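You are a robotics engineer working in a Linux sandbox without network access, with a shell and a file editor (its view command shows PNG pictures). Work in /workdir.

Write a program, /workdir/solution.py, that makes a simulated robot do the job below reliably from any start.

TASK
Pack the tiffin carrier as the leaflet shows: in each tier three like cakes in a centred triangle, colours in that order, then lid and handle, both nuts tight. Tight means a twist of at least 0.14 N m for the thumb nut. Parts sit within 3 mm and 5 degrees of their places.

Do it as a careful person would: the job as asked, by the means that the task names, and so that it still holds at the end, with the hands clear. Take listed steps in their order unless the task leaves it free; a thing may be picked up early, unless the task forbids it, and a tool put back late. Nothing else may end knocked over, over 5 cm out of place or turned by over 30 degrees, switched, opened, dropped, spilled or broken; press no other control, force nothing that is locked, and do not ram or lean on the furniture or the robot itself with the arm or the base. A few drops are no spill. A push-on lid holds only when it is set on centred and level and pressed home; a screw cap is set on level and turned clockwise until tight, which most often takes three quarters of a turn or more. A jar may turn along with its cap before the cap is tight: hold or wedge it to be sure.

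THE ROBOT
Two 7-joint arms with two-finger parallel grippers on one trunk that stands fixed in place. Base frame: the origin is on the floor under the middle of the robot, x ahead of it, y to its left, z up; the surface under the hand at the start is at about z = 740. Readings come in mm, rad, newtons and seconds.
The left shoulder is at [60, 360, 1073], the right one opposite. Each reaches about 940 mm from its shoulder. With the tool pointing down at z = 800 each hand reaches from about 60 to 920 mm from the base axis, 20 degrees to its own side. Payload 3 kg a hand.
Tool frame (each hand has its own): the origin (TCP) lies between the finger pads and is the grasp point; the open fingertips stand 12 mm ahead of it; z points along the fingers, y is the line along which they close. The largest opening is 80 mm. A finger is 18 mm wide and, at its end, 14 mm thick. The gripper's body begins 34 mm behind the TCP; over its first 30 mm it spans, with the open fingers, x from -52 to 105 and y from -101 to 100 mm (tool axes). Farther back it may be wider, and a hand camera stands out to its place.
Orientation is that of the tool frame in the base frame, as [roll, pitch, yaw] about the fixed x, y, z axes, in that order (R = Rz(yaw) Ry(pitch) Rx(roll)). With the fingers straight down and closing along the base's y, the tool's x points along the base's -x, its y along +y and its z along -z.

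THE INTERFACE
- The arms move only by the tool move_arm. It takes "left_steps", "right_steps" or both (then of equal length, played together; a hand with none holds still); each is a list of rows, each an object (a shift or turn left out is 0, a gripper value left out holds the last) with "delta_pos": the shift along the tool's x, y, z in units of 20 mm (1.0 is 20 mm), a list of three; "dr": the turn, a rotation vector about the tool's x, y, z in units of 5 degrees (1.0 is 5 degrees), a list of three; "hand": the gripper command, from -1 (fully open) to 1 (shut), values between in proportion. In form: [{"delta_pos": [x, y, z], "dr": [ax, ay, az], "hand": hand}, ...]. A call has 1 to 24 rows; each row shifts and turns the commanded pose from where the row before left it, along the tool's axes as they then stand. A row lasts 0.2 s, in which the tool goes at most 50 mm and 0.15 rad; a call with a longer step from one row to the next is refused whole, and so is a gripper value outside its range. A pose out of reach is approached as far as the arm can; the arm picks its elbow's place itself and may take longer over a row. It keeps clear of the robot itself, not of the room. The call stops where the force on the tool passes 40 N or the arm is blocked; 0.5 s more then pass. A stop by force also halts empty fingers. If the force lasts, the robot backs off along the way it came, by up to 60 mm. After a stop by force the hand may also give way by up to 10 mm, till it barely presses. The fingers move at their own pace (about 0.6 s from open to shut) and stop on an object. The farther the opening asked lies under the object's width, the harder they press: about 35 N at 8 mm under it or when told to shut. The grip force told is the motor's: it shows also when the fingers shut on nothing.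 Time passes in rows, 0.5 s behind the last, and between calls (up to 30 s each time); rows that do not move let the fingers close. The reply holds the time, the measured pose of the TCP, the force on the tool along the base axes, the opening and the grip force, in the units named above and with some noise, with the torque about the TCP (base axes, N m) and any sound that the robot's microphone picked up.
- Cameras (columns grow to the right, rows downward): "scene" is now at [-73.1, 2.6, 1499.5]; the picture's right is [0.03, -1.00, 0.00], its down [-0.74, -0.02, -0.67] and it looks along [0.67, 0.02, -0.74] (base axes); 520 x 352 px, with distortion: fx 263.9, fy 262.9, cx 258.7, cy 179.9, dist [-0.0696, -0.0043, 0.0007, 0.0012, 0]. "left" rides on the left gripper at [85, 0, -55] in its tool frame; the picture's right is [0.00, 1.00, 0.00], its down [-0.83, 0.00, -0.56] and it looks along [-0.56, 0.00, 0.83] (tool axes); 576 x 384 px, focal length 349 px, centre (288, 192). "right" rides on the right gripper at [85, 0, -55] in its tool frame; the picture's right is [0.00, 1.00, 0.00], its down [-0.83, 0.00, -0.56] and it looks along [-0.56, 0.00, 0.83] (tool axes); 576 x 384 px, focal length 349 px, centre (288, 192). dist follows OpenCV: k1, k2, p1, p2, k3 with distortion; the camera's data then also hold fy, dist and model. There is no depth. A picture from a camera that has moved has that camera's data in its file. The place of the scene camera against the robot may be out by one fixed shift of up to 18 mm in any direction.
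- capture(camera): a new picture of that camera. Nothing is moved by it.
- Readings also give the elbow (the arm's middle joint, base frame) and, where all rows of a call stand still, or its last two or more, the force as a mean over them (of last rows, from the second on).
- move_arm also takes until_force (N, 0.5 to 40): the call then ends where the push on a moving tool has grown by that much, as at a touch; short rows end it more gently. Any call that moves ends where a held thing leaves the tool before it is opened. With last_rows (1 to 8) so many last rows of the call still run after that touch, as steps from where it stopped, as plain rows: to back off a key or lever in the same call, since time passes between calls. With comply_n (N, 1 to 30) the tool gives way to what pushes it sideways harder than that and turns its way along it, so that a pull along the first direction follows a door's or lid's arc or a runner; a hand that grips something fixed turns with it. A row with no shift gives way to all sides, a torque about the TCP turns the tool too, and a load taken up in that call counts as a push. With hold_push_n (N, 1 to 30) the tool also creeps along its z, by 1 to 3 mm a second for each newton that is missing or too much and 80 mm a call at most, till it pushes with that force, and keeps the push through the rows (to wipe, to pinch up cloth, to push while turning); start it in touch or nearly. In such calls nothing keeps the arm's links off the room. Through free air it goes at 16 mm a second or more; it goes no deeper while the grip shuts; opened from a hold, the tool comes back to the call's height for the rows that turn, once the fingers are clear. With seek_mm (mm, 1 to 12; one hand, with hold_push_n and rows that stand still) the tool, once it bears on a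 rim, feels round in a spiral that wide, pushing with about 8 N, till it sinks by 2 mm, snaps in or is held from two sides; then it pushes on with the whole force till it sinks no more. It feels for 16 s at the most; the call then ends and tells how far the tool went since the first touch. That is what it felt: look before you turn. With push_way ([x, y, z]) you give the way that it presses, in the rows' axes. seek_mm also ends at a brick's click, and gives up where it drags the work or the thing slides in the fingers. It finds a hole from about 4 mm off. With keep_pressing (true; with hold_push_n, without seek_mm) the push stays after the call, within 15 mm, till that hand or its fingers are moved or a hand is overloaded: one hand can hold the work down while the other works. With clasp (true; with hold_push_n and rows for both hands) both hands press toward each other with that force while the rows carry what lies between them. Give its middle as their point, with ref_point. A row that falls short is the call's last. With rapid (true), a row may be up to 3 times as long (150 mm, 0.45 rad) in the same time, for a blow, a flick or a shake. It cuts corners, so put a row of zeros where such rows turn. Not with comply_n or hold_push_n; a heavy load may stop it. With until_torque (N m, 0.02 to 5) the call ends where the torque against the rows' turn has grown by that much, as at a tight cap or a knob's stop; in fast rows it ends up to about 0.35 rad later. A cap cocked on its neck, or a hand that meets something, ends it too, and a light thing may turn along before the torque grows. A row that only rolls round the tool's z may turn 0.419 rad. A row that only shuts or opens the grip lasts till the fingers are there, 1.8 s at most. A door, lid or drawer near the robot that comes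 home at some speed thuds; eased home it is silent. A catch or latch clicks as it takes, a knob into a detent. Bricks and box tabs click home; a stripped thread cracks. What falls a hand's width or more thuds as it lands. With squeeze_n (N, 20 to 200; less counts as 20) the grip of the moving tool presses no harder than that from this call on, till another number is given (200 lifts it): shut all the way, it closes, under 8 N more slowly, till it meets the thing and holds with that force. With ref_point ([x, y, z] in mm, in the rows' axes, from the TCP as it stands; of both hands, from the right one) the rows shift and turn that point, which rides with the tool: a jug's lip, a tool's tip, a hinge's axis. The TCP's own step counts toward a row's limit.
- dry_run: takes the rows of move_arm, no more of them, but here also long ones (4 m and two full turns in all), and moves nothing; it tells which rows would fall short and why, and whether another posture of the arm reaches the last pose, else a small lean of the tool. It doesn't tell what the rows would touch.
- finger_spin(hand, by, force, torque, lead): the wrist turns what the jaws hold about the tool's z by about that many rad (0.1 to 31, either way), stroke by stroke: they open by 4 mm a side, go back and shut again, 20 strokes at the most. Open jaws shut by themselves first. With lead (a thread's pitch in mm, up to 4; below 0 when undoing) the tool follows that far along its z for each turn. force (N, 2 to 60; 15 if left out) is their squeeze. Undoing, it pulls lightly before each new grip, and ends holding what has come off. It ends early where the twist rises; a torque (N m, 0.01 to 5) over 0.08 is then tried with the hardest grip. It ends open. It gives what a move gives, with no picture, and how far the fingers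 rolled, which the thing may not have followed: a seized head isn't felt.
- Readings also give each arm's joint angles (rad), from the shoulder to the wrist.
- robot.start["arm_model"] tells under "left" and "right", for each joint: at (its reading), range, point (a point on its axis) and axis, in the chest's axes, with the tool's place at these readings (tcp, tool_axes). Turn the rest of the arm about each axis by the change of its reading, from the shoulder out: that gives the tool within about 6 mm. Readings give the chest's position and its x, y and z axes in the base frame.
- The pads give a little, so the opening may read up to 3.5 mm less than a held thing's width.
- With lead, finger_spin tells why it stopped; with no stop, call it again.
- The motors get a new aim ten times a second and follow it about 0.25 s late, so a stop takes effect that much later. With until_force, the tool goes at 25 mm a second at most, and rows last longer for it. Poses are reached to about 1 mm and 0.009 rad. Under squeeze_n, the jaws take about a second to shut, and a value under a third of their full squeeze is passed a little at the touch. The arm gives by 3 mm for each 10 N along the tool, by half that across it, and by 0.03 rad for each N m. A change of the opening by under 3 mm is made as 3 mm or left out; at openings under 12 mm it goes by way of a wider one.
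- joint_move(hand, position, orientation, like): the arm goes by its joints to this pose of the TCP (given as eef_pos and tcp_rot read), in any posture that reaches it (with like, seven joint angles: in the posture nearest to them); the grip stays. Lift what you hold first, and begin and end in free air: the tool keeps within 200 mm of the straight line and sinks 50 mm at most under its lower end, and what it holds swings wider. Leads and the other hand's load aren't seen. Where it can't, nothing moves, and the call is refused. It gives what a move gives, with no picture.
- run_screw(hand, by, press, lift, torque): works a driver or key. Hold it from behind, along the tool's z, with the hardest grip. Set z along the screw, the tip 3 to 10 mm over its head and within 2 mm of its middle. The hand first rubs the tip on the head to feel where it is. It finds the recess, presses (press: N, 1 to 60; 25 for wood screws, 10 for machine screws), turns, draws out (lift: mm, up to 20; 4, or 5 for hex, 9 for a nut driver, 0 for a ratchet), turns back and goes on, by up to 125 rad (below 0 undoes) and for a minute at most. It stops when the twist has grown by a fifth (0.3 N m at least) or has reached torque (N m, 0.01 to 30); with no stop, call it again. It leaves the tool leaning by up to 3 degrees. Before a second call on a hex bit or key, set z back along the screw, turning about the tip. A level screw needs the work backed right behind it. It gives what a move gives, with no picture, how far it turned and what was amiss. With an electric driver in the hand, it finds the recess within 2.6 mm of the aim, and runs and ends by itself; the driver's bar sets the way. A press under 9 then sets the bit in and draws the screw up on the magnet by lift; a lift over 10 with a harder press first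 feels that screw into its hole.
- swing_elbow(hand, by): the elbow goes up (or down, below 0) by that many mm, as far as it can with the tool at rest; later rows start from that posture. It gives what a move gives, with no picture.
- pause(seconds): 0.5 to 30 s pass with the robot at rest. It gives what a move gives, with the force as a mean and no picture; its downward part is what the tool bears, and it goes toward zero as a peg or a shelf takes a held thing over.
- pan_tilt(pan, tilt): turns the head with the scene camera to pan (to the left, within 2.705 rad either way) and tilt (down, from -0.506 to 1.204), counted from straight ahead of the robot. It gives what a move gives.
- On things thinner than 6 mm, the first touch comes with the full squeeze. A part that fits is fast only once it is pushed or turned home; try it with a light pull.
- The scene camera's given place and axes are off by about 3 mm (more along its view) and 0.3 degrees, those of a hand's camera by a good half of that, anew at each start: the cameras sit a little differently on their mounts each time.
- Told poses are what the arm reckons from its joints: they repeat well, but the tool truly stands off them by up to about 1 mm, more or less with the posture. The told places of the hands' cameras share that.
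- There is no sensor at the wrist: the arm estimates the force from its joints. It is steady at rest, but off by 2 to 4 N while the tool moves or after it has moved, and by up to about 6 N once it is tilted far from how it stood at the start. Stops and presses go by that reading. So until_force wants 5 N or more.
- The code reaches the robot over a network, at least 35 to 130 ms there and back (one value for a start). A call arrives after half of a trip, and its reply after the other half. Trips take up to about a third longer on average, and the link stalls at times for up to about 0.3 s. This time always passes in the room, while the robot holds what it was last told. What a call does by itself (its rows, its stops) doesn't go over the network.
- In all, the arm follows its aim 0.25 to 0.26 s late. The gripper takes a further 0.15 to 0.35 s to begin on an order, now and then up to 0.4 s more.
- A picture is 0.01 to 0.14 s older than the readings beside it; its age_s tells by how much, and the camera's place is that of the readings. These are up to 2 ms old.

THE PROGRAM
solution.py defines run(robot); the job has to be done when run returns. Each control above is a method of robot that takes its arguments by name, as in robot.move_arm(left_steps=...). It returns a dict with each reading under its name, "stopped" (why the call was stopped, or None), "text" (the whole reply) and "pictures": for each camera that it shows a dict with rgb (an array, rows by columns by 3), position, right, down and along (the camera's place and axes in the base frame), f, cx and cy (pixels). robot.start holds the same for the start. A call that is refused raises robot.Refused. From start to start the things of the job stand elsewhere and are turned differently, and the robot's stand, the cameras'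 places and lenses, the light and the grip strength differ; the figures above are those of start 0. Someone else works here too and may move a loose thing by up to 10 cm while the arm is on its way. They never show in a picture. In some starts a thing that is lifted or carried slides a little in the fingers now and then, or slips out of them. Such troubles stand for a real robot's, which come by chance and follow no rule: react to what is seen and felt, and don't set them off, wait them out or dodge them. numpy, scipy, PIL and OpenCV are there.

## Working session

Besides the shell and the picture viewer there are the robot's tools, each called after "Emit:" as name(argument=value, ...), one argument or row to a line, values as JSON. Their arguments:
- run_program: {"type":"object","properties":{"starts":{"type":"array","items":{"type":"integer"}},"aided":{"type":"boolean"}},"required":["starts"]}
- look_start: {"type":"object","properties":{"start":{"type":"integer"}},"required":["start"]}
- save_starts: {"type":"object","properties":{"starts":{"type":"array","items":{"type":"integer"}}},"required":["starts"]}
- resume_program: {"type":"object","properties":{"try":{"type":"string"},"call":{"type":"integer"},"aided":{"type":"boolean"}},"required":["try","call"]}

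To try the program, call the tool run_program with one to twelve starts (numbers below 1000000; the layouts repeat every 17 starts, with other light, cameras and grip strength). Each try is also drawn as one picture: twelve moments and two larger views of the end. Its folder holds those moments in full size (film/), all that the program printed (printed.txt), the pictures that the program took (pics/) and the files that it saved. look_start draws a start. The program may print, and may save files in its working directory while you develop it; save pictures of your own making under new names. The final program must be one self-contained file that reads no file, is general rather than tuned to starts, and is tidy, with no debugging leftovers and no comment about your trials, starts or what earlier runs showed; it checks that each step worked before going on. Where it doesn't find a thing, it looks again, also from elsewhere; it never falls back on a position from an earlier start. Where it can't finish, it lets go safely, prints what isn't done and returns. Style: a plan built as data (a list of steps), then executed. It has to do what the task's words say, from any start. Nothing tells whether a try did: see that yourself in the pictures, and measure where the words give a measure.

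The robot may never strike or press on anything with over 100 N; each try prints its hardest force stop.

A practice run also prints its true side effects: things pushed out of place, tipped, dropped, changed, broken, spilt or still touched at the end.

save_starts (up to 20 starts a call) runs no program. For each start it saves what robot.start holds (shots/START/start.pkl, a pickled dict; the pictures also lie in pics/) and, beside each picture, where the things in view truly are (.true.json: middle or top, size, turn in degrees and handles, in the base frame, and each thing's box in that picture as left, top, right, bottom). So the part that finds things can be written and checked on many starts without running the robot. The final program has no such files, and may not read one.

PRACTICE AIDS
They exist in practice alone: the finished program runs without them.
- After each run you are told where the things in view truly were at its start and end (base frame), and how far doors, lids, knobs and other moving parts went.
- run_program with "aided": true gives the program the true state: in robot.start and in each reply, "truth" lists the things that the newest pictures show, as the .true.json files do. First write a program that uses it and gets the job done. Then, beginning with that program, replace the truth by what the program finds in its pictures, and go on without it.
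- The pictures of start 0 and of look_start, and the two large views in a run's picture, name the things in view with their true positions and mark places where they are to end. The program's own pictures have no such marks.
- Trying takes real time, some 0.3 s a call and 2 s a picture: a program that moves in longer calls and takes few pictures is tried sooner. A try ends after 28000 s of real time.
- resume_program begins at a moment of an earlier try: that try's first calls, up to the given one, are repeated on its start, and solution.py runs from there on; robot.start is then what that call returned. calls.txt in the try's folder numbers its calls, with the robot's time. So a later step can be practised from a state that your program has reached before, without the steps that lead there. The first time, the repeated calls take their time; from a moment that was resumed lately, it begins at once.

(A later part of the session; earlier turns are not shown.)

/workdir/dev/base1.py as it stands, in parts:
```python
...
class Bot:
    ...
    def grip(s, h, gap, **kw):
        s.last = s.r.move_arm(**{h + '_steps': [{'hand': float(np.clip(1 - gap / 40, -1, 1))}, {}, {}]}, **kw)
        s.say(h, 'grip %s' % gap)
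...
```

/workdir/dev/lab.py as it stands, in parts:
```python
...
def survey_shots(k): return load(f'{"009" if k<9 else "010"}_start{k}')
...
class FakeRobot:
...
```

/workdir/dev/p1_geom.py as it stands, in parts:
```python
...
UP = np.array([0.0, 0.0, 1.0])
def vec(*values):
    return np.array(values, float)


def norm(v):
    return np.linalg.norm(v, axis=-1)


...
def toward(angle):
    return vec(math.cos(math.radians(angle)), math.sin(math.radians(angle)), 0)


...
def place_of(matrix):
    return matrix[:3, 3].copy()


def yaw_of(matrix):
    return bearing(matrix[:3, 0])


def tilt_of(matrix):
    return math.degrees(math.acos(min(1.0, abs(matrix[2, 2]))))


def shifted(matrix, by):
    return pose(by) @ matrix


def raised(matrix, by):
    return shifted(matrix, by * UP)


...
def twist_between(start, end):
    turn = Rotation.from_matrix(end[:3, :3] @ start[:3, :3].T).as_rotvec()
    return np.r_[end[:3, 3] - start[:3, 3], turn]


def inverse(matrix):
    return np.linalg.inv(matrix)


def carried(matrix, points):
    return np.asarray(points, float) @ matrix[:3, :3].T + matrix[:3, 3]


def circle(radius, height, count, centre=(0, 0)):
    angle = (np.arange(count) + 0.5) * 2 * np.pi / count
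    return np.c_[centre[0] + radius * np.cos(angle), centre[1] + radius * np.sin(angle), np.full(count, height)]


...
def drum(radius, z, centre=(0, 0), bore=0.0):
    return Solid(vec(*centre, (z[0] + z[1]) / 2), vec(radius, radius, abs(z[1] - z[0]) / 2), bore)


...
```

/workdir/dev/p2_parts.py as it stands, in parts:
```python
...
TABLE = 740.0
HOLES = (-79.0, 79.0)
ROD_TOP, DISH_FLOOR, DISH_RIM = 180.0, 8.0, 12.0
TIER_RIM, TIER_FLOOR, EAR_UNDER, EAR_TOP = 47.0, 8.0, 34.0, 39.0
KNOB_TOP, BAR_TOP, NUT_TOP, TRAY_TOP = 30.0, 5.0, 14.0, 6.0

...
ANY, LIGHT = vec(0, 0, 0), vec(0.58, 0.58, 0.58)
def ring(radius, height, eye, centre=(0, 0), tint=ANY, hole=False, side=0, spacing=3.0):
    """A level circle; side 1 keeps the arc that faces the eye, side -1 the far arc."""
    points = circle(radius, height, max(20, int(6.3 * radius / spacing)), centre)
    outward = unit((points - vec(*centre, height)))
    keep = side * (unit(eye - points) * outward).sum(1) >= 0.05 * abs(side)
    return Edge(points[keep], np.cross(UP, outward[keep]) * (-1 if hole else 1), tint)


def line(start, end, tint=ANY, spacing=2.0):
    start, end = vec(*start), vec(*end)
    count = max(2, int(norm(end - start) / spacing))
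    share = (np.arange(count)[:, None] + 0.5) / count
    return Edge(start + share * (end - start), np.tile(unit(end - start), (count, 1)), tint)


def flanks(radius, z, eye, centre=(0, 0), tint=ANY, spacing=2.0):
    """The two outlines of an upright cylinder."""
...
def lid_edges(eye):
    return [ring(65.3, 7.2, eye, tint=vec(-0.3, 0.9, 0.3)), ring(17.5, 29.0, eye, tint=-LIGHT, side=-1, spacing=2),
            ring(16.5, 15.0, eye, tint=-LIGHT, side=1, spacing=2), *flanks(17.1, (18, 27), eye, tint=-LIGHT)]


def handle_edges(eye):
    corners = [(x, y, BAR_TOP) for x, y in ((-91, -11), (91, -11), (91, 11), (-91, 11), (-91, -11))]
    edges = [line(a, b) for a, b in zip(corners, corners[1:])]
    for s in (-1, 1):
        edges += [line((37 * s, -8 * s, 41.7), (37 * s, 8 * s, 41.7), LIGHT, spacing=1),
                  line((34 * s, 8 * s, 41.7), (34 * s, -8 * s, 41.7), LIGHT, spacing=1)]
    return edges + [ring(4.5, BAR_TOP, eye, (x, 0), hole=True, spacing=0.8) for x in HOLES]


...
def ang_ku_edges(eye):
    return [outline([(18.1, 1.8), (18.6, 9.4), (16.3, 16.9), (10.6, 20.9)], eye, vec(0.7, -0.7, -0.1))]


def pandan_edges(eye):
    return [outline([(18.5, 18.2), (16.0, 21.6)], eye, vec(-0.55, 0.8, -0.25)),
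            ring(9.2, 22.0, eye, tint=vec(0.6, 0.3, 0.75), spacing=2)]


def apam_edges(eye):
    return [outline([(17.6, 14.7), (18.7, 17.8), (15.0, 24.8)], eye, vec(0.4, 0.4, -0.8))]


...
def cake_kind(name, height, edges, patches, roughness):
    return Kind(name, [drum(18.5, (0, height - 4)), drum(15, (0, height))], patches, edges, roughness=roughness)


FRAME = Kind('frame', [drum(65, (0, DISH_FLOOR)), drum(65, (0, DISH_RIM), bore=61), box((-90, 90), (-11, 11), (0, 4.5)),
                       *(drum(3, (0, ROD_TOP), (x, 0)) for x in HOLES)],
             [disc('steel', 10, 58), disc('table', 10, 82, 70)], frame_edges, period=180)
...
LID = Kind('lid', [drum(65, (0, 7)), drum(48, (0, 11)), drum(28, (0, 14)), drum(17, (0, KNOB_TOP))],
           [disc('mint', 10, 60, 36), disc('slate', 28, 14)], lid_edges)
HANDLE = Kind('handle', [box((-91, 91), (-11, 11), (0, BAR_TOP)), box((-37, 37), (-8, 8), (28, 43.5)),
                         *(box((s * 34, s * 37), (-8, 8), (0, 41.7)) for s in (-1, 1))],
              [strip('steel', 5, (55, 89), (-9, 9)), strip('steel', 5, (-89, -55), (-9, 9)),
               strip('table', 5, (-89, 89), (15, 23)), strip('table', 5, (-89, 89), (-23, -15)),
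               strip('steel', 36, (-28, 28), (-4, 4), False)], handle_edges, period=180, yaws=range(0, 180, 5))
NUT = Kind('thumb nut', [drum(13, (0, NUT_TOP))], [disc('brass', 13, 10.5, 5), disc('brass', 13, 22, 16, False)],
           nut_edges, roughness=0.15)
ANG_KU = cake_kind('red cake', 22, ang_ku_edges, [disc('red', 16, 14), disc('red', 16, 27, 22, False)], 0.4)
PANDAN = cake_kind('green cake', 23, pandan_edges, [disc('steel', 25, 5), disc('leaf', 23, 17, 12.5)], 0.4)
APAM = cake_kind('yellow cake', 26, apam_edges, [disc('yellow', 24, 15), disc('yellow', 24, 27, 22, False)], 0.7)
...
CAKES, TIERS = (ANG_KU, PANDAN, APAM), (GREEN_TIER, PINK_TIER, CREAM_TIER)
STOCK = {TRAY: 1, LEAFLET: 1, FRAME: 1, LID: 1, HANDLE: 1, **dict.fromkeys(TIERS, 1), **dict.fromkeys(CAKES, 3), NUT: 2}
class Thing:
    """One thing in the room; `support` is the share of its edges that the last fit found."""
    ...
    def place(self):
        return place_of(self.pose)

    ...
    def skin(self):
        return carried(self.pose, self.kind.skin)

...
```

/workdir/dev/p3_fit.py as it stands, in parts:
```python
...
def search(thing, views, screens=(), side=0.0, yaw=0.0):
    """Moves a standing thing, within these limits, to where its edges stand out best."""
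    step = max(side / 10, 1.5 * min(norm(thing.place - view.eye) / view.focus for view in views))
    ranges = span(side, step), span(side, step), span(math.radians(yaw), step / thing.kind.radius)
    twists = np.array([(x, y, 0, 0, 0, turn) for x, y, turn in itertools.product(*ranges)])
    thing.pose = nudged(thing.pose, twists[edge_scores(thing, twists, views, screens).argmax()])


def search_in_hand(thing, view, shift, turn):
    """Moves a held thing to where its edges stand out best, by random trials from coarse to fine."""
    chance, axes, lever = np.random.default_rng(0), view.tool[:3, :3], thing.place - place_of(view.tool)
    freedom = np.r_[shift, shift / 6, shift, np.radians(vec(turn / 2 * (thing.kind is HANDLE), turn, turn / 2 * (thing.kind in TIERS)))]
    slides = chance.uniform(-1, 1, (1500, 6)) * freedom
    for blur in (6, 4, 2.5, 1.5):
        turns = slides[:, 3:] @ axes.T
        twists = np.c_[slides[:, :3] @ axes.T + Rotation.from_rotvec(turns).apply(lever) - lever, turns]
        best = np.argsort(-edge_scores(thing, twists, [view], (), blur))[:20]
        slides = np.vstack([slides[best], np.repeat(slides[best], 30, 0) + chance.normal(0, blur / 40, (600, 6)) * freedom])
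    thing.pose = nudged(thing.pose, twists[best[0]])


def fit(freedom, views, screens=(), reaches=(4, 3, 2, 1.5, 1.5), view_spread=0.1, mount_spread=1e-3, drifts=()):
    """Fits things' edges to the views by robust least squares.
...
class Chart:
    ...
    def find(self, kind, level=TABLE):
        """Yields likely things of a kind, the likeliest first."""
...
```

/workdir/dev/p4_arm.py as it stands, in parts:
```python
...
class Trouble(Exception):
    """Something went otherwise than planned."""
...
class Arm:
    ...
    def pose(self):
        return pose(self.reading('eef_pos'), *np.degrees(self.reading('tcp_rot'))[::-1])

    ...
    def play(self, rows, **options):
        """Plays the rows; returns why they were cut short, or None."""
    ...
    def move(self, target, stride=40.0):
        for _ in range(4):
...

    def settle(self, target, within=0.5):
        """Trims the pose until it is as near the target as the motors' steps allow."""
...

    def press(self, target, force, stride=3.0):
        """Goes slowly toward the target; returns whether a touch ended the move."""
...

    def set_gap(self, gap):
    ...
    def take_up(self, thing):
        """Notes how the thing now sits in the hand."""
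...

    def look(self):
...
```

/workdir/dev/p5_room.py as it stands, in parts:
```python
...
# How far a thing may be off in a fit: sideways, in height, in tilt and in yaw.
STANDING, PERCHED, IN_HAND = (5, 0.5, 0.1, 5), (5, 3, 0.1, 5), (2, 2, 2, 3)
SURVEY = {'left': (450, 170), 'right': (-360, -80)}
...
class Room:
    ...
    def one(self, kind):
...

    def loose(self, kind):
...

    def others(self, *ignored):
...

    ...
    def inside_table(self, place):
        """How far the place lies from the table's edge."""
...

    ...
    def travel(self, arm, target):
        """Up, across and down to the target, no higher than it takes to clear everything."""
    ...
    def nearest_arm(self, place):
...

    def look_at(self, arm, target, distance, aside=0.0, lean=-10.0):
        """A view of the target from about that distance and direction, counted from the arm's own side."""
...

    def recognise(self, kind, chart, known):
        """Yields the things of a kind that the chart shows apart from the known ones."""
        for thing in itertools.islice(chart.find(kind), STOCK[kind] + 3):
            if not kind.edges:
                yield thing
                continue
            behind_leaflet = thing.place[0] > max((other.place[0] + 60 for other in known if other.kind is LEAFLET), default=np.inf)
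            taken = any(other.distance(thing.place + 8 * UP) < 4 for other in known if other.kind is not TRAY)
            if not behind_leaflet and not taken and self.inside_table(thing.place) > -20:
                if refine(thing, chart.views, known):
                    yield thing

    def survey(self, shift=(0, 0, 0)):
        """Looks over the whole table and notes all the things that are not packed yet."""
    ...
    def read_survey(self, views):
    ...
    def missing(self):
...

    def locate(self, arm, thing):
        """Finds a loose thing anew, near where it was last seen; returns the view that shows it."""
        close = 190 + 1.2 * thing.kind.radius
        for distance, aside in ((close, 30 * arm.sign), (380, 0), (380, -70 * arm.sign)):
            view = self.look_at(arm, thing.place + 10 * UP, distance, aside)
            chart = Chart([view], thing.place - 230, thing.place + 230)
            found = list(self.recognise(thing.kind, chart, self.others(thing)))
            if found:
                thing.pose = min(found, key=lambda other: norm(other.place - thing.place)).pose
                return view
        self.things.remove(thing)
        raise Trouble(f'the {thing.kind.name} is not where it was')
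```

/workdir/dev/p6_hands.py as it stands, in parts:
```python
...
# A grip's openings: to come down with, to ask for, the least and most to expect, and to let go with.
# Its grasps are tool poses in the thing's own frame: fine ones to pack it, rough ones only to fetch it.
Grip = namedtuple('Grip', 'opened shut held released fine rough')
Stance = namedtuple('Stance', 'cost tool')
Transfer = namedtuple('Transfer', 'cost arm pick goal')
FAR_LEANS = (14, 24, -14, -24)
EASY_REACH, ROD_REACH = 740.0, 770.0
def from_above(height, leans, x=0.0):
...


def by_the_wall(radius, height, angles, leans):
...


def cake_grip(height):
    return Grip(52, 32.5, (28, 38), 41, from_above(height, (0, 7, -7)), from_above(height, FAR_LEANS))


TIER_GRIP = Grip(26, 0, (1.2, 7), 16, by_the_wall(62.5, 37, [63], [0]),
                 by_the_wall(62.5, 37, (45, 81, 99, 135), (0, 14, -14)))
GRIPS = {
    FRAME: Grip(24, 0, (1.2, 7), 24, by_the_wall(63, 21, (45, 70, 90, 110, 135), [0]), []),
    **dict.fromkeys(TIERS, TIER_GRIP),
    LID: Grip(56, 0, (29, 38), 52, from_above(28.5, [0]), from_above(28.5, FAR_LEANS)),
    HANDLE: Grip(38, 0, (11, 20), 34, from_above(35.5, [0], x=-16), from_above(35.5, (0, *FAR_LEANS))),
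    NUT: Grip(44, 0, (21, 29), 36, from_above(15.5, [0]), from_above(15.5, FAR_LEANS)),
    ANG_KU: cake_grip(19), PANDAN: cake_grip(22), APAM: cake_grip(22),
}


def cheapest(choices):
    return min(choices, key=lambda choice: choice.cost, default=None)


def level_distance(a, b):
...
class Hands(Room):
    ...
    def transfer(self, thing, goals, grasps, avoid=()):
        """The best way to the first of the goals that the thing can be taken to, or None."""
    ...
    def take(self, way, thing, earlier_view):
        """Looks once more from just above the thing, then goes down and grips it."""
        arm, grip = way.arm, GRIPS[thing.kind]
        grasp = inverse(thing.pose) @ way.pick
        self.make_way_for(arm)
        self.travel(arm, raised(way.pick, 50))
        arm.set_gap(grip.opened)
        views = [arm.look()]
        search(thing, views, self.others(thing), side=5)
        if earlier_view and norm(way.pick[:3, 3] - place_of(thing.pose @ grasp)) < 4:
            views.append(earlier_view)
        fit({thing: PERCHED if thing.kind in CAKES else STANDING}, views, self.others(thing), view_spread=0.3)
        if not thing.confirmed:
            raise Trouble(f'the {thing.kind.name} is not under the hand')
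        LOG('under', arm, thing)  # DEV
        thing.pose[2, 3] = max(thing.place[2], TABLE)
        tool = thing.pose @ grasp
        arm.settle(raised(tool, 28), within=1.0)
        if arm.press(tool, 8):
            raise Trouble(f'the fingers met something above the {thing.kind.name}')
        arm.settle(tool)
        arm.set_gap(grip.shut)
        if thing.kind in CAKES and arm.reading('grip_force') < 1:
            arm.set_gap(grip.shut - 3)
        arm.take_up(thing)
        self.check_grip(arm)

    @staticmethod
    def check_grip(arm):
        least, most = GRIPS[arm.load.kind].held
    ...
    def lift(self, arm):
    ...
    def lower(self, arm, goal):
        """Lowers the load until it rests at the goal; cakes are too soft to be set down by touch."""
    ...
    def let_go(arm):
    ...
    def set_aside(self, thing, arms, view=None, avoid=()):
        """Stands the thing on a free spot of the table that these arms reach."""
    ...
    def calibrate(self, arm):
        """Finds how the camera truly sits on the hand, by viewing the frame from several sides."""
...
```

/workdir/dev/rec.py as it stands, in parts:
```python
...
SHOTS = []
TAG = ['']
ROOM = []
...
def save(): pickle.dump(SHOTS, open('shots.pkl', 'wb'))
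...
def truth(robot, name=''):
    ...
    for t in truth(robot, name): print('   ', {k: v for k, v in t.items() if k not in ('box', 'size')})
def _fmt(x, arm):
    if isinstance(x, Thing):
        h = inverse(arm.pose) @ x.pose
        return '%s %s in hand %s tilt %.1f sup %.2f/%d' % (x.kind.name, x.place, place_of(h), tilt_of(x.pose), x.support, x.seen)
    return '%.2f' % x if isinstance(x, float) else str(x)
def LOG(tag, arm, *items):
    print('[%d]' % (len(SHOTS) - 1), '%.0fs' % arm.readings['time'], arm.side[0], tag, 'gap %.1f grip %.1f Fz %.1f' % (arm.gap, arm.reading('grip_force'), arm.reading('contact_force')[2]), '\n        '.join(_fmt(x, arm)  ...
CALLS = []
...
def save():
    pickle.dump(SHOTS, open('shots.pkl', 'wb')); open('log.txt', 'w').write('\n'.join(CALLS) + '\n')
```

```bash
cd /workdir; python3 - <<'E'
p='/workdir/dev/p2_parts.py'; s=open(p).read()
s=s.replace("[(18.1, 1.8), (18.6, 9.4), (16.3, 16.9), (10.6, 20.9)]","[(17.7, 0.6), (18.4, 7.4), (17.1, 14.2), (9.6, 20.5)]")
s=s.replace('''[outline([(18.5, 18.2), (16.0, 21.6)], eye, vec(-0.55, 0.8, -0.25)),
            ring(9.2, 22.0, eye, tint=vec(0.6, 0.3, 0.75), spacing=2)]''','''[outline([(15.5, 0.1), (18.6, 16.9), (16.4, 20.0)], eye, vec(-0.55, 0.8, -0.25)),
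            outline([(9.6, 17.9), (8.3, 21.5)], eye, vec(0.6, 0.3, 0.75))]''')
s=s.replace("[(17.6, 14.7), (18.7, 17.8), (15.0, 24.8)]","[(17.8, 14.5), (18.8, 17.3), (15.0, 23.8)]")
s=s.replace("[drum(18.5, (0, height - 4)), drum(15, (0, height))]","[drum(18.5, (0, height - 5)), drum(9, (0, height))]")
s=s.replace("ring(17.5, 29.0, eye","ring(17.9, 28.5, eye").replace("ring(16.5, 15.0, eye","ring(16.7, 15.0, eye").replace("flanks(17.1, (18, 27)","flanks(17.6, (18, 27)")
s=s.replace("line((37 * s, -8 * s, 41.7), (37 * s, 8 * s, 41.7), LIGHT, spacing=1)","line((36.8 * s, -8 * s, 41.5), (36.8 * s, 8 * s, 41.5), LIGHT, spacing=1)")
s=s.replace("line((34 * s, 8 * s, 41.7), (34 * s, -8 * s, 41.7), LIGHT, spacing=1)","line((34.3 * s, 8 * s, 41.5), (34.3 * s, -8 * s, 41.5), LIGHT, spacing=1)")
s=s.replace("KNOB_TOP, BAR_TOP,","TIER_PITCH, LID_SEAT = 44.0, 44.0\nKNOB_TOP, BAR_TOP,")
open(p,'w').write(s)

p='/workdir/dev/p3_fit.py'; s=open(p).read()
a=s.index('def search_in_hand'); b=s.index("    slides = chance.uniform")
s=s[:a]+'''def search_in_hand(thing, view, play):
    """Moves a held thing to where its edges stand out best, by random trials from coarse to fine.

    `play` is how far it may have slid along the tool's three axes and turned about them.
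    """
    chance, axes, lever = np.random.default_rng(0), view.tool[:3, :3], thing.place - place_of(view.tool)
    freedom = np.r_[play[:3], np.radians(play[3:])]
'''+s[b:]
open(p,'w').write(s)

p='/workdir/dev/p5_room.py'; s=open(p).read()
s=s.replace("STANDING, PERCHED, IN_HAND = (5, 0.5, 0.1, 5), (5, 3, 0.1, 5), (2, 2, 2, 3)","STANDING, PERCHED = (5, 0.5, 0.1, 5), (5, 3, 0.1, 5)")
s=s.replace('''    def recognise(self, kind, chart, known):
        """Yields the things of a kind that the chart shows apart from the known ones."""
        for thing in itertools.islice(chart.find(kind), STOCK[kind] + 3):''','''    def recognise(self, kind, chart, known, level=TABLE):
        """Yields the things of a kind that the chart shows apart from the known ones."""
        for thing in itertools.islice(chart.find(kind, level), STOCK[kind] + 3):''')
s=s.replace("found = list(self.recognise(thing.kind, chart, self.others(thing)))","found = list(self.recognise(thing.kind, chart, self.others(thing), level))")
s=s.replace('''        close = 190 + 1.2 * thing.kind.radius
''','''        close = 190 + 1.2 * thing.kind.radius
        level = thing.place[2] if thing.place[2] > TABLE + 12 else TABLE
''')
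open(p,'w').write(s)

p='/workdir/dev/p6_hands.py'; s=open(p).read()
s=s.replace('''only to fetch it.
Grip = namedtuple('Grip', 'opened shut held released fine rough')''','''only to fetch it.
# Its play is how far the thing may slide and turn in the fingers, along and about the tool's axes.
Grip = namedtuple('Grip', 'opened shut held released fine rough play')''')
a=s.index('def cake_grip'); b=s.index('def cheapest')
s=s[:a]+'''def cake_grip(height):
    return Grip(52, 32.5, (28, 38), 41, from_above(height, (0, 7, -7)), from_above(height, FAR_LEANS), (0, 0, 9, 0, 0, 0))


GRIPS = {
    FRAME: Grip(24, 0, (1.2, 7), 24, by_the_wall(63, 21, (45, 70, 90, 110, 135), [0]), [], None),
    **dict.fromkeys(TIERS, Grip(26, 0, (1.2, 7), 16, by_the_wall(62.5, 37, [63], [0]),
                                by_the_wall(62.5, 37, (45, 81, 99, 135), (0, 14, -14)), (6, 1, 8, 0, 12, 5))),
    LID: Grip(56, 0, (29, 38), 52, from_above(28.5, [0]), from_above(28.5, FAR_LEANS), (6, 0.5, 8, 0, 12, 0)),
    HANDLE: Grip(38, 0, (11, 20), 34, from_above(35.5, [0], x=-16), from_above(35.5, (0, *FAR_LEANS)), (8, 0.5, 6, 6, 12, 0)),
    NUT: Grip(44, 0, (21, 29), 36, from_above(15.5, [0]), from_above(15.5, FAR_LEANS), (6, 0.5, 6, 0, 12, 0)),
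    ANG_KU: cake_grip(19), PANDAN: cake_grip(22), APAM: cake_grip(22),
}


'''+s[b:]
s=s.replace("        thing.pose[2, 3] = max(thing.place[2], TABLE)\n","        if thing.place[2] < TABLE + 1.5:\n            thing.pose[2, 3] = TABLE\n")
s=s.replace('''        arm.take_up(thing)
        self.check_grip(arm)
''','''        arm.take_up(thing)
        if thing.kind in CAKES:
            arm.hold[1, 3] = 0
        self.check_grip(arm)
''')
s=s.replace("        arm.settle(tool)\n        arm.set_gap(grip.shut)","        arm.settle(tool, within=0.8)\n        arm.set_gap(grip.shut)")
s+='''
    def frame_strain(self, shift):
        """What it costs to work with the frame shifted so: the way there, and stretching for it."""
        centre, *rods = carried(self.one(FRAME).pose, [(x, 0, 0) for x in (0, *HOLES)]) + shift
        near, far = sorted(level_distance(centre, arm.shoulder) for arm in self.arms)
        rod = max(min(level_distance(rod, arm.shoulder) for arm in self.arms) for rod in rods)
        way = norm(shift) + 40 * shift.any()
        return way + 4 * max(0, far - EASY_REACH) + 15 * max(0, rod - ROD_REACH, near - EASY_REACH)

    def frame_track(self, shift):
        """Points on the table that the frame would pass over."""
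        outline = carried(self.one(FRAME).pose, np.vstack([circle(65, 0, 40), *(circle(14, 0, 8, (x, 0)) for x in HOLES)]))
        return np.vstack([outline + share * shift for share in np.linspace(0, 1, int(norm(shift) / 10) + 1)])

    def plan_drag(self):
        """The best shift of the frame toward the robot, and the things that stand in its way."""
        frame, best = self.one(FRAME), Drag(np.inf, None, [])
        feet = {thing: cKDTree(thing.skin[:, :2]) for thing in self.others(frame)}
        apart = {thing: foot.query(self.frame_track(vec(0, 0, 0))[:, :2])[0].min() for thing, foot in feet.items()}
        shifts = [vec(x, y, 0) for x in range(-200, 1, 10) for y in range(-200, 201, 10)]
        for shift in sorted(shifts, key=self.frame_strain):
            if self.frame_strain(shift) >= best.cost:
                break
            track = self.frame_track(shift)[:, :2]
            blockers = [thing for thing, foot in feet.items() if foot.query(track, distance_upper_bound=40)[0].min()
                        < min(apart[thing] - 1, 35 if thing.kind in GRIPS else 14)]
            if all(thing.kind in GRIPS for thing in blockers) and self.inside_table(frame.place + shift) > 100:
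                best = cheapest([best, Drag(self.frame_strain(shift) + 50 * len(blockers), shift, blockers)])
        return best

    def draw_frame_near(self):
        """Slides the frame to where both hands can work on it, if it stands too far off."""
        frame, drag = self.one(FRAME), self.plan_drag()
        if drag.shift is None or not drag.shift.any():
            return
        track = self.frame_track(drag.shift)
        for thing in drag.blockers:
            arm = self.nearest_arm(thing.place)
            self.set_aside(thing, [arm], self.locate(arm, thing), avoid=[track])
        view = self.locate(self.nearest_arm(frame.place), frame)
        way = self.transfer(frame, [shifted(frame.pose, drag.shift)], GRIPS[FRAME].fine)
        if not way or norm(self.frame_track(drag.shift).mean(0) - track.mean(0)) > 10:
            raise Trouble('the frame cannot be drawn nearer as planned')
        self.take(way, frame, view)
        way.arm.move(shifted(way.arm.pose, drag.shift), stride=8)
        self.let_go(way.arm)
        self.locate(way.arm, frame)
'''
s=s.replace("FAR_LEANS = ","Drag = namedtuple('Drag', 'cost shift blockers')\nFAR_LEANS = ")
open(p,'w').write(s)
E
cat > dev/p7_pack.py <<'E'


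# ---------------------------------------------------------------- packing

# How far a thing may be off in a fit: a part of the carrier, one just set down, one in the hand.
NUDGED, JUST_SET = (1.5, 0.4, 0.1, 0.5), (3, 2, 1, 2)
IN_HAND, CAKE_IN_HAND = (2, 2, 1.5, 3), (0.02, 3, 0.1, 1)


def levelled(matrix):
    return pose(place_of(matrix), yaw_of(matrix))


class Packer(Hands):
    """Builds the carrier up, one part at a time."""

    def find_parts(self):
        for shift in ((0, 0, 0), (-40, 60, -30), (30, -70, 10)):
            self.survey(vec(*shift))
            if not self.missing():
                return
        raise Trouble('not found: ' + ', '.join(self.missing()))

    def ready_frame(self):
        self.draw_frame_near()
        frame = self.one(FRAME)
        for arm in self.arms:
            self.calibrate(arm)
        if toward(yaw_of(frame.pose) + 90)[0] < 0:
            frame.pose = frame.pose @ pose(yaw=180)
        self.packed.append(frame)

    def carrier(self):
        """The parts by which the carrier's place is told: the frame, and the top tier or the lid."""
        return [self.one(FRAME)] + [thing for thing in self.packed if thing.kind in (*TIERS, LID)][-1:]

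    def fit_carrier(self, views, fresh=()):
        """Measures the carrier anew, together with fresh parts that have just been set on it."""
        parts = [part for part in self.carrier() if part not in fresh]
        screens = self.others(*parts, *fresh)
        trial = Thing(parts[-1].kind, parts[-1].pose)
        search(trial, views[:1], self.others(parts[-1]), side=7)
        drift = trial.place - parts[-1].place
        if norm(drift) > 2.5:
            for thing in self.packed:
                thing.pose = shifted(thing.pose, drift)
        for thing in fresh:
            search(thing, views[:1], self.others(thing), side=6)
        freedom = {**dict.fromkeys(parts, NUDGED), **{thing: PERCHED if thing.kind in CAKES else JUST_SET for thing in fresh}}
        fit(freedom, views, screens, view_spread=0.2)
        LOG('carrier', self.arms[0], *freedom)  # DEV
        if not parts[-1].confirmed:
            raise Trouble('the carrier is not where it was')

    def inspect(self, arm, fresh=()):
        top = self.carrier()[-1].place * (1, 1, 0.5) + (TABLE + ROD_TOP) / 2 * UP
        self.fit_carrier([self.look_at(arm, top, 230, aside * arm.sign, -22) for aside in (10, -80)], fresh)

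    def sight_load(self, arm):
        """Measures how the load sits in the fingers; returns the view and how far the load had tipped."""
        self.check_grip(arm)
        view, load = arm.look(), arm.load
        kept, slid = Thing(load.kind, load.pose), Thing(load.kind, load.pose)
        search_in_hand(slid, view, GRIPS[load.kind].play)
        for trial in (kept, slid):
            fit({trial: CAKE_IN_HAND if load.kind in CAKES else IN_HAND}, [view])
        best = slid if slid.seen > 1.15 * kept.seen else kept
        LOG('sight', arm, load, kept, slid)  # DEV
        if not best.confirmed:
            raise Trouble(f'the {load.kind.name} cannot be made out in the hand')
        tipped = math.degrees(norm(twist_between(load.pose, best.pose)[3:]))
        load.pose = best.pose
        arm.take_up(load)
        return view, tipped

    def put(self, arm, base, seat):
        """Brings the load over its seat, aligns it by sight and lowers it there."""
        load, frame = arm.load, self.one(FRAME)

        def over_seat(height):
            goal = levelled(base.pose) @ seat
            return raised(goal, frame.place[2] + height - goal[2, 3]) @ inverse(arm.hold)

        self.travel(arm, over_seat(ROD_TOP + 14))
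        self.fit_carrier([self.sight_load(arm)[0]])
        if load.kind.period:
            meeting = ROD_TOP - (EAR_UNDER if load.kind in TIERS else 0)
            for _ in range(4):
                arm.settle(over_seat(meeting + 7), within=0.45)
                LOG('aligned', arm, twist_between(arm.pose, over_seat(meeting + 7)) * [1, 1, 1, 57, 57, 57])  # DEV
                caught = arm.press(over_seat(meeting - 7), 8, stride=2)
                LOG('engaged', arm, caught)  # DEV
                if self.sight_load(arm)[1] < 2.5 and not caught:
                    break
                arm.move(over_seat(meeting + 12), stride=8)
                self.fit_carrier([self.sight_load(arm)[0]])
            else:
                raise Trouble(f'the {load.kind.name} does not go onto the rods')
        else:
            arm.settle(over_seat(ROD_TOP + 4), within=0.8)
            arm.move(over_seat(base.place[2] - frame.place[2] + TIER_RIM + 12), stride=15)
            self.fit_carrier([self.sight_load(arm)[0]])
        self.lower(arm, levelled(base.pose) @ seat)
        LOG('seated', arm, carried(inverse(base.pose), load.place))  # DEV
        self.let_go(arm)
        load.pose = levelled(base.pose) @ pose(place_of(seat))
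        self.packed.append(load)

    def bring(self, things, base, seat):
        """Packs one of these loose things; returns the arm that did it."""
        kind = things[0].kind

        def way_for(thing):
            return self.transfer(thing, [levelled(base.pose) @ pose(seat)], GRIPS[kind].fine)

        thing, way = min(((thing, way_for(thing)) for thing in things),
                         key=lambda pair: pair[1].cost if pair[1] else np.inf)
        for _ in range(3):
            arm = way.arm if way else self.nearest_arm(thing.place)
            if way and (kind.period or kind is NUT):
                self.inspect(arm)
            view = self.locate(arm, thing)
            way = way_for(thing)
            if way:
                seat = levelled(inverse(levelled(base.pose)) @ way.goal)
                self.take(way, thing, view)
                LOG('taken', way.arm, thing, way.cost)  # DEV
                self.lift(way.arm)
                self.put(way.arm, base, seat)
                return way.arm
            helpers = {self.nearest_arm(thing.place), self.nearest_arm(carried(base.pose, seat))}
            LOG('staging', arm, thing)  # DEV
            self.set_aside(thing, helpers, view)
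            way = way_for(thing)
        raise Trouble(f'no arm can pack the {kind.name}')

    def fill(self, kind, base_kind, seats, tolerance):
        """Brings things of a kind to their seats on the base until each seat is seen to be filled."""
        base = self.one(base_kind)

        def sits(thing, seat):
            miss = carried(inverse(levelled(base.pose)), thing.place) - seat
            return thing.confirmed and norm(miss[:2]) < tolerance and abs(miss[2]) < 2.5 and tilt_of(thing.pose) < 3

        for _ in range(len(seats) + 4):
            placed = [thing for thing in self.packed if thing.kind is kind]
            strays = [thing for thing in placed if not any(sits(thing, seat) for seat in seats)]
            empty = [seat for seat in seats if not any(sits(thing, seat) for thing in placed)]
            LOG('fill', self.arms[0], kind.name, [np.round(carried(inverse(levelled(base.pose)), t.place), 1).tolist() for t in placed], len(strays))  # DEV
            if not empty:
                return
            if strays:
                self.packed.remove(strays[0])
                empty.sort(key=lambda seat: norm(carried(base.pose, seat) - strays[0].place))
            if not self.loose(kind):
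                raise Trouble(f'no {kind.name} is in sight')
            arm = self.bring(strays[:1] or self.loose(kind), base, empty[0])
            self.inspect(arm, [thing for thing in self.packed if thing.kind is kind])
        raise Trouble(f'a {kind.name} does not stay in its place')
E
cat > dev/e3.py <<'E'
TRIANGLE = [26 * toward(angle) + TIER_FLOOR * UP for angle in (90, 210, 330)]
def run(robot):
    H = Packer(robot); ROOM.append(H)
    try:
        TAG[0] = 'survey'; H.find_parts(); TAG[0] = 'calib'; H.ready_frame()
        frame = H.one(FRAME); z = DISH_FLOOR
        for kind, cake in zip(TIERS, CAKES):
            TAG[0] = kind.name; tier = H.one(kind)
            arm = H.bring([tier], frame, vec(0, 0, z)); H.inspect(arm, [tier])
            t = min(truth(robot, 'tier'), key=lambda t: norm(t['centre'] - tier.place - 23 * UP)); print('TRUTH', t)
            z = t['foot_top_z'][0] - TABLE + 44
            TAG[0] = cake.name
            H.fill(cake, kind, TRIANGLE, 1.6)
            for t in truth(robot, 'cake'):
                if norm(t['centre'] - tier.place - 20 * UP) < 35: print('TRUTH', carried(inverse(tier.pose), t['centre']), t['foot_top_z'], t['tilt'])
        TAG[0] = 'lid'; lid = H.one(LID); arm = H.bring([lid], tier, vec(0, 0, 45)); H.inspect(arm, [lid])
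        print('TRUTH', truth(robot, 'lid'))
        TAG[0] = 'handle'; arm = H.bring([H.one(HANDLE)], frame, vec(0, 0, lid.place[2] - TABLE + 30)); H.inspect(arm, [H.one(HANDLE)])
        print('TRUTH', truth(robot, 'handle'))
    except Trouble as e:
        print('TROUBLE', e)
    finally:
        save()
E
python3 - <<'E'
p='/workdir/dev/rec.py'; s=open(p).read()
s=s.replace("""    print('[%d]' % (len(SHOTS) - 1), '%.0fs'""","""    note('[%d]' % (len(SHOTS) - 1), '%.0fs'""")
s=s.replace("def _fmt(x, arm):","NOTES = []\ndef note(*a): NOTES.append(' '.join(map(str, a)))\ndef _fmt(x, arm):")
s=s.replace("""        return '%s %s in hand %s tilt %.1f sup %.2f/%d' % (x.kind.name, x.place, place_of(h), tilt_of(x.pose), x.support, x.seen)""",
"""        return '%s %s yaw %.1f %s tilt %.1f sup %.2f/%d' % (x.kind.name, x.place, yaw_of(x.pose), 'in hand %s' % place_of(h) if norm(place_of(h)) < 120 else '', tilt_of(x.pose), x.support, x.seen)""")
s=s.replace("open('log.txt', 'w')","open('notes.txt', 'w').write('\\n'.join(NOTES) + '\\n'); open('log.txt', 'w')")
open(p,'w').write(s)
E
dev/build.sh e3.py; cat > tmp/t13.py <<'E'
exec(open('/workdir/dev/lab.py').read())
import time
for k in range(17):
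    sh=survey_shots(k); vs=[view(s) for s in sh[:8]]
    H=Packer(FakeRobot(sh[0][2]['state'])); H.read_survey(vs); t0=time.time(); d=H.plan_drag()
    print(k,H.missing(),H.one(FRAME).place[:2].round(),d.shift,round(d.cost),[t.kind.name for t in d.blockers],'%.1fs'%(time.time()-t0), 'min sup %.2f'%min(t.support for t in H.things if t.kind.edges))
    pickle.dump(([(t.kind.name,t.pose) for t in H.things],H.table_top,sh[0][2]['state']),open(f'/workdir/tmp/layout{k}.pkl','wb'))
E
python3 tmp/t13.py
```

```text
0 [] [644. 103.] [0. 0. 0.] 24 [] 0.0s min sup 0.92
1 [] [668.  50.] [0. 0. 0.] 0 [] 0.0s min sup 0.62
2 [] [677.  -9.] [0. 0. 0.] 0 [] 0.0s min sup 0.92
3 [] [761.  91.] [-90.   0.   0.] 256 ['handle'] 0.8s min sup 0.61
4 [] [676.  -6.] [0. 0. 0.] 0 [] 0.0s min sup 0.94
5 [] [652. 119.] [  0. -40.   0.] 80 [] 0.1s min sup 0.66
6 [] [699.  46.] [-30.   0.   0.] 120 ['handle'] 0.1s min sup 0.57
7 [] [709.  16.] [-40.  10.   0.] 81 [] 0.0s min sup 0.74
8 [] [650. -11.] [0. 0. 0.] 0 [] 0.0s min sup 0.81
9 [] [675. 143.] [-70.   0.   0.] 166 ['handle'] 0.3s min sup 0.82
10 [] [692.   0.] [0. 0. 0.] 0 [] 0.0s min sup 0.77
11 [] [641. -58.] [0. 0. 0.] 0 [] 0.0s min sup 0.81
12 [] [753.  35.] [-70.   0.   0.] 160 ['handle'] 0.1s min sup 0.95
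13 [] [752. 130.] [-90. -60.   0.] 248 ['handle', 'green cake'] 0.7s min sup 0.93
14 [] [723.  43.] [-40. -10.   0.] 131 ['handle'] 0.2s min sup 0.91
15 [] [741.   1.] [-40.   0.   0.] 130 ['handle'] 0.1s min sup 0.79
16 [] [605.  39.] [0. 0. 0.] 0 [] 0.0s min sup 0.73
```

Emit:
run_program(
  starts=[0],
  aided=true,
)

```text
start 0: the program ran to its end; ended at 273 s after 154 calls; force stops 0; side effects: tingkat red2 is still touched; picture: runs/017_start0/film.png
truly, at the start (base frame, mm): tiffin frame middle [643.0, 101.0, 830.0], turned -92.0 degrees; tiffin tier middle [695.0, 310.0, 763.0], turned -78.0 degrees; ang ku cake middle [422.0, 40.0, 751.0], turned -162.0 degrees; ang ku cake middle [785.0, -260.0, 751.0], turned -114.0 degrees; ang ku cake middle [414.0, -215.0, 751.0], turned -58.0 degrees; tiffin tier middle [718.0, -113.0, 763.0], turned -94.0 degrees; pandan cup cake middle [573.0, -229.0, 757.0], turned -112.0 degrees; pandan cup cake middle [417.0, -132.0, 751.0], turned 4.0 degrees; pandan cup cake middle [685.0, -339.0, 751.0], turned 87.0 degrees; tiffin tier middle [828.0, 552.0, 763.0], turned -171.0 degrees; apam cake middle [416.0, 145.0, 753.0], turned 149.0 degrees; apam cake middle [717.0, -273.0, 753.0], turned 84.0 degrees; apam cake middle [537.0, -60.0, 759.0], turned -111.0 degrees; tiffin lid middle [493.0, 315.0, 755.0], turned -117.0 degrees; tiffin handle middle [503.0, 95.0, 762.0], turned -110.0 degrees; thumb nut middle [859.0, 350.0, 747.0], turned 42.0 degrees
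truly, at the end (base frame, mm): tiffin frame middle [643.0, 101.0, 830.0], turned -92.0 degrees; tiffin tier middle [642.0, 102.0, 771.0], turned -92.0 degrees; ang ku cake middle [422.0, 40.0, 751.0], turned -162.0 degrees; ang ku cake middle [785.0, -260.0, 751.0], turned -114.0 degrees; ang ku cake middle [641.0, 279.0, 751.0], turned 32.0 degrees; tiffin tier middle [718.0, -113.0, 763.0], turned -94.0 degrees; pandan cup cake middle [573.0, -229.0, 757.0], turned -112.0 degrees; pandan cup cake middle [417.0, -132.0, 751.0], turned 4.0 degrees; pandan cup cake middle [685.0, -339.0, 751.0], turned 87.0 degrees; apam cake middle [416.0, 145.0, 753.0], turned 149.0 degrees; apam cake middle [717.0, -273.0, 753.0], turned 84.0 degrees; apam cake middle [537.0, -60.0, 759.0], turned -111.0 degrees; tiffin lid middle [493.0, 315.0, 755.0], turned -117.0 degrees; tiffin handle middle [503.0, 95.0, 762.0], turned -110.0 degrees; thumb nut middle [743.0, -332.0, 747.0], turned 87.0 degrees; leaflet middle [941.0, 9.0, 873.0], turned -92.0 degrees
TRUTH {'name': 'tiffin tier', 'centre': [642.0, 102.0, 771.0], 'size': [178.0, 129.0, 47.0], 'yaw': -92.0, 'tilt': 0, 'foot_top_z': [748.0, 795.0]}
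TROUBLE the red cake is not in the hand
```

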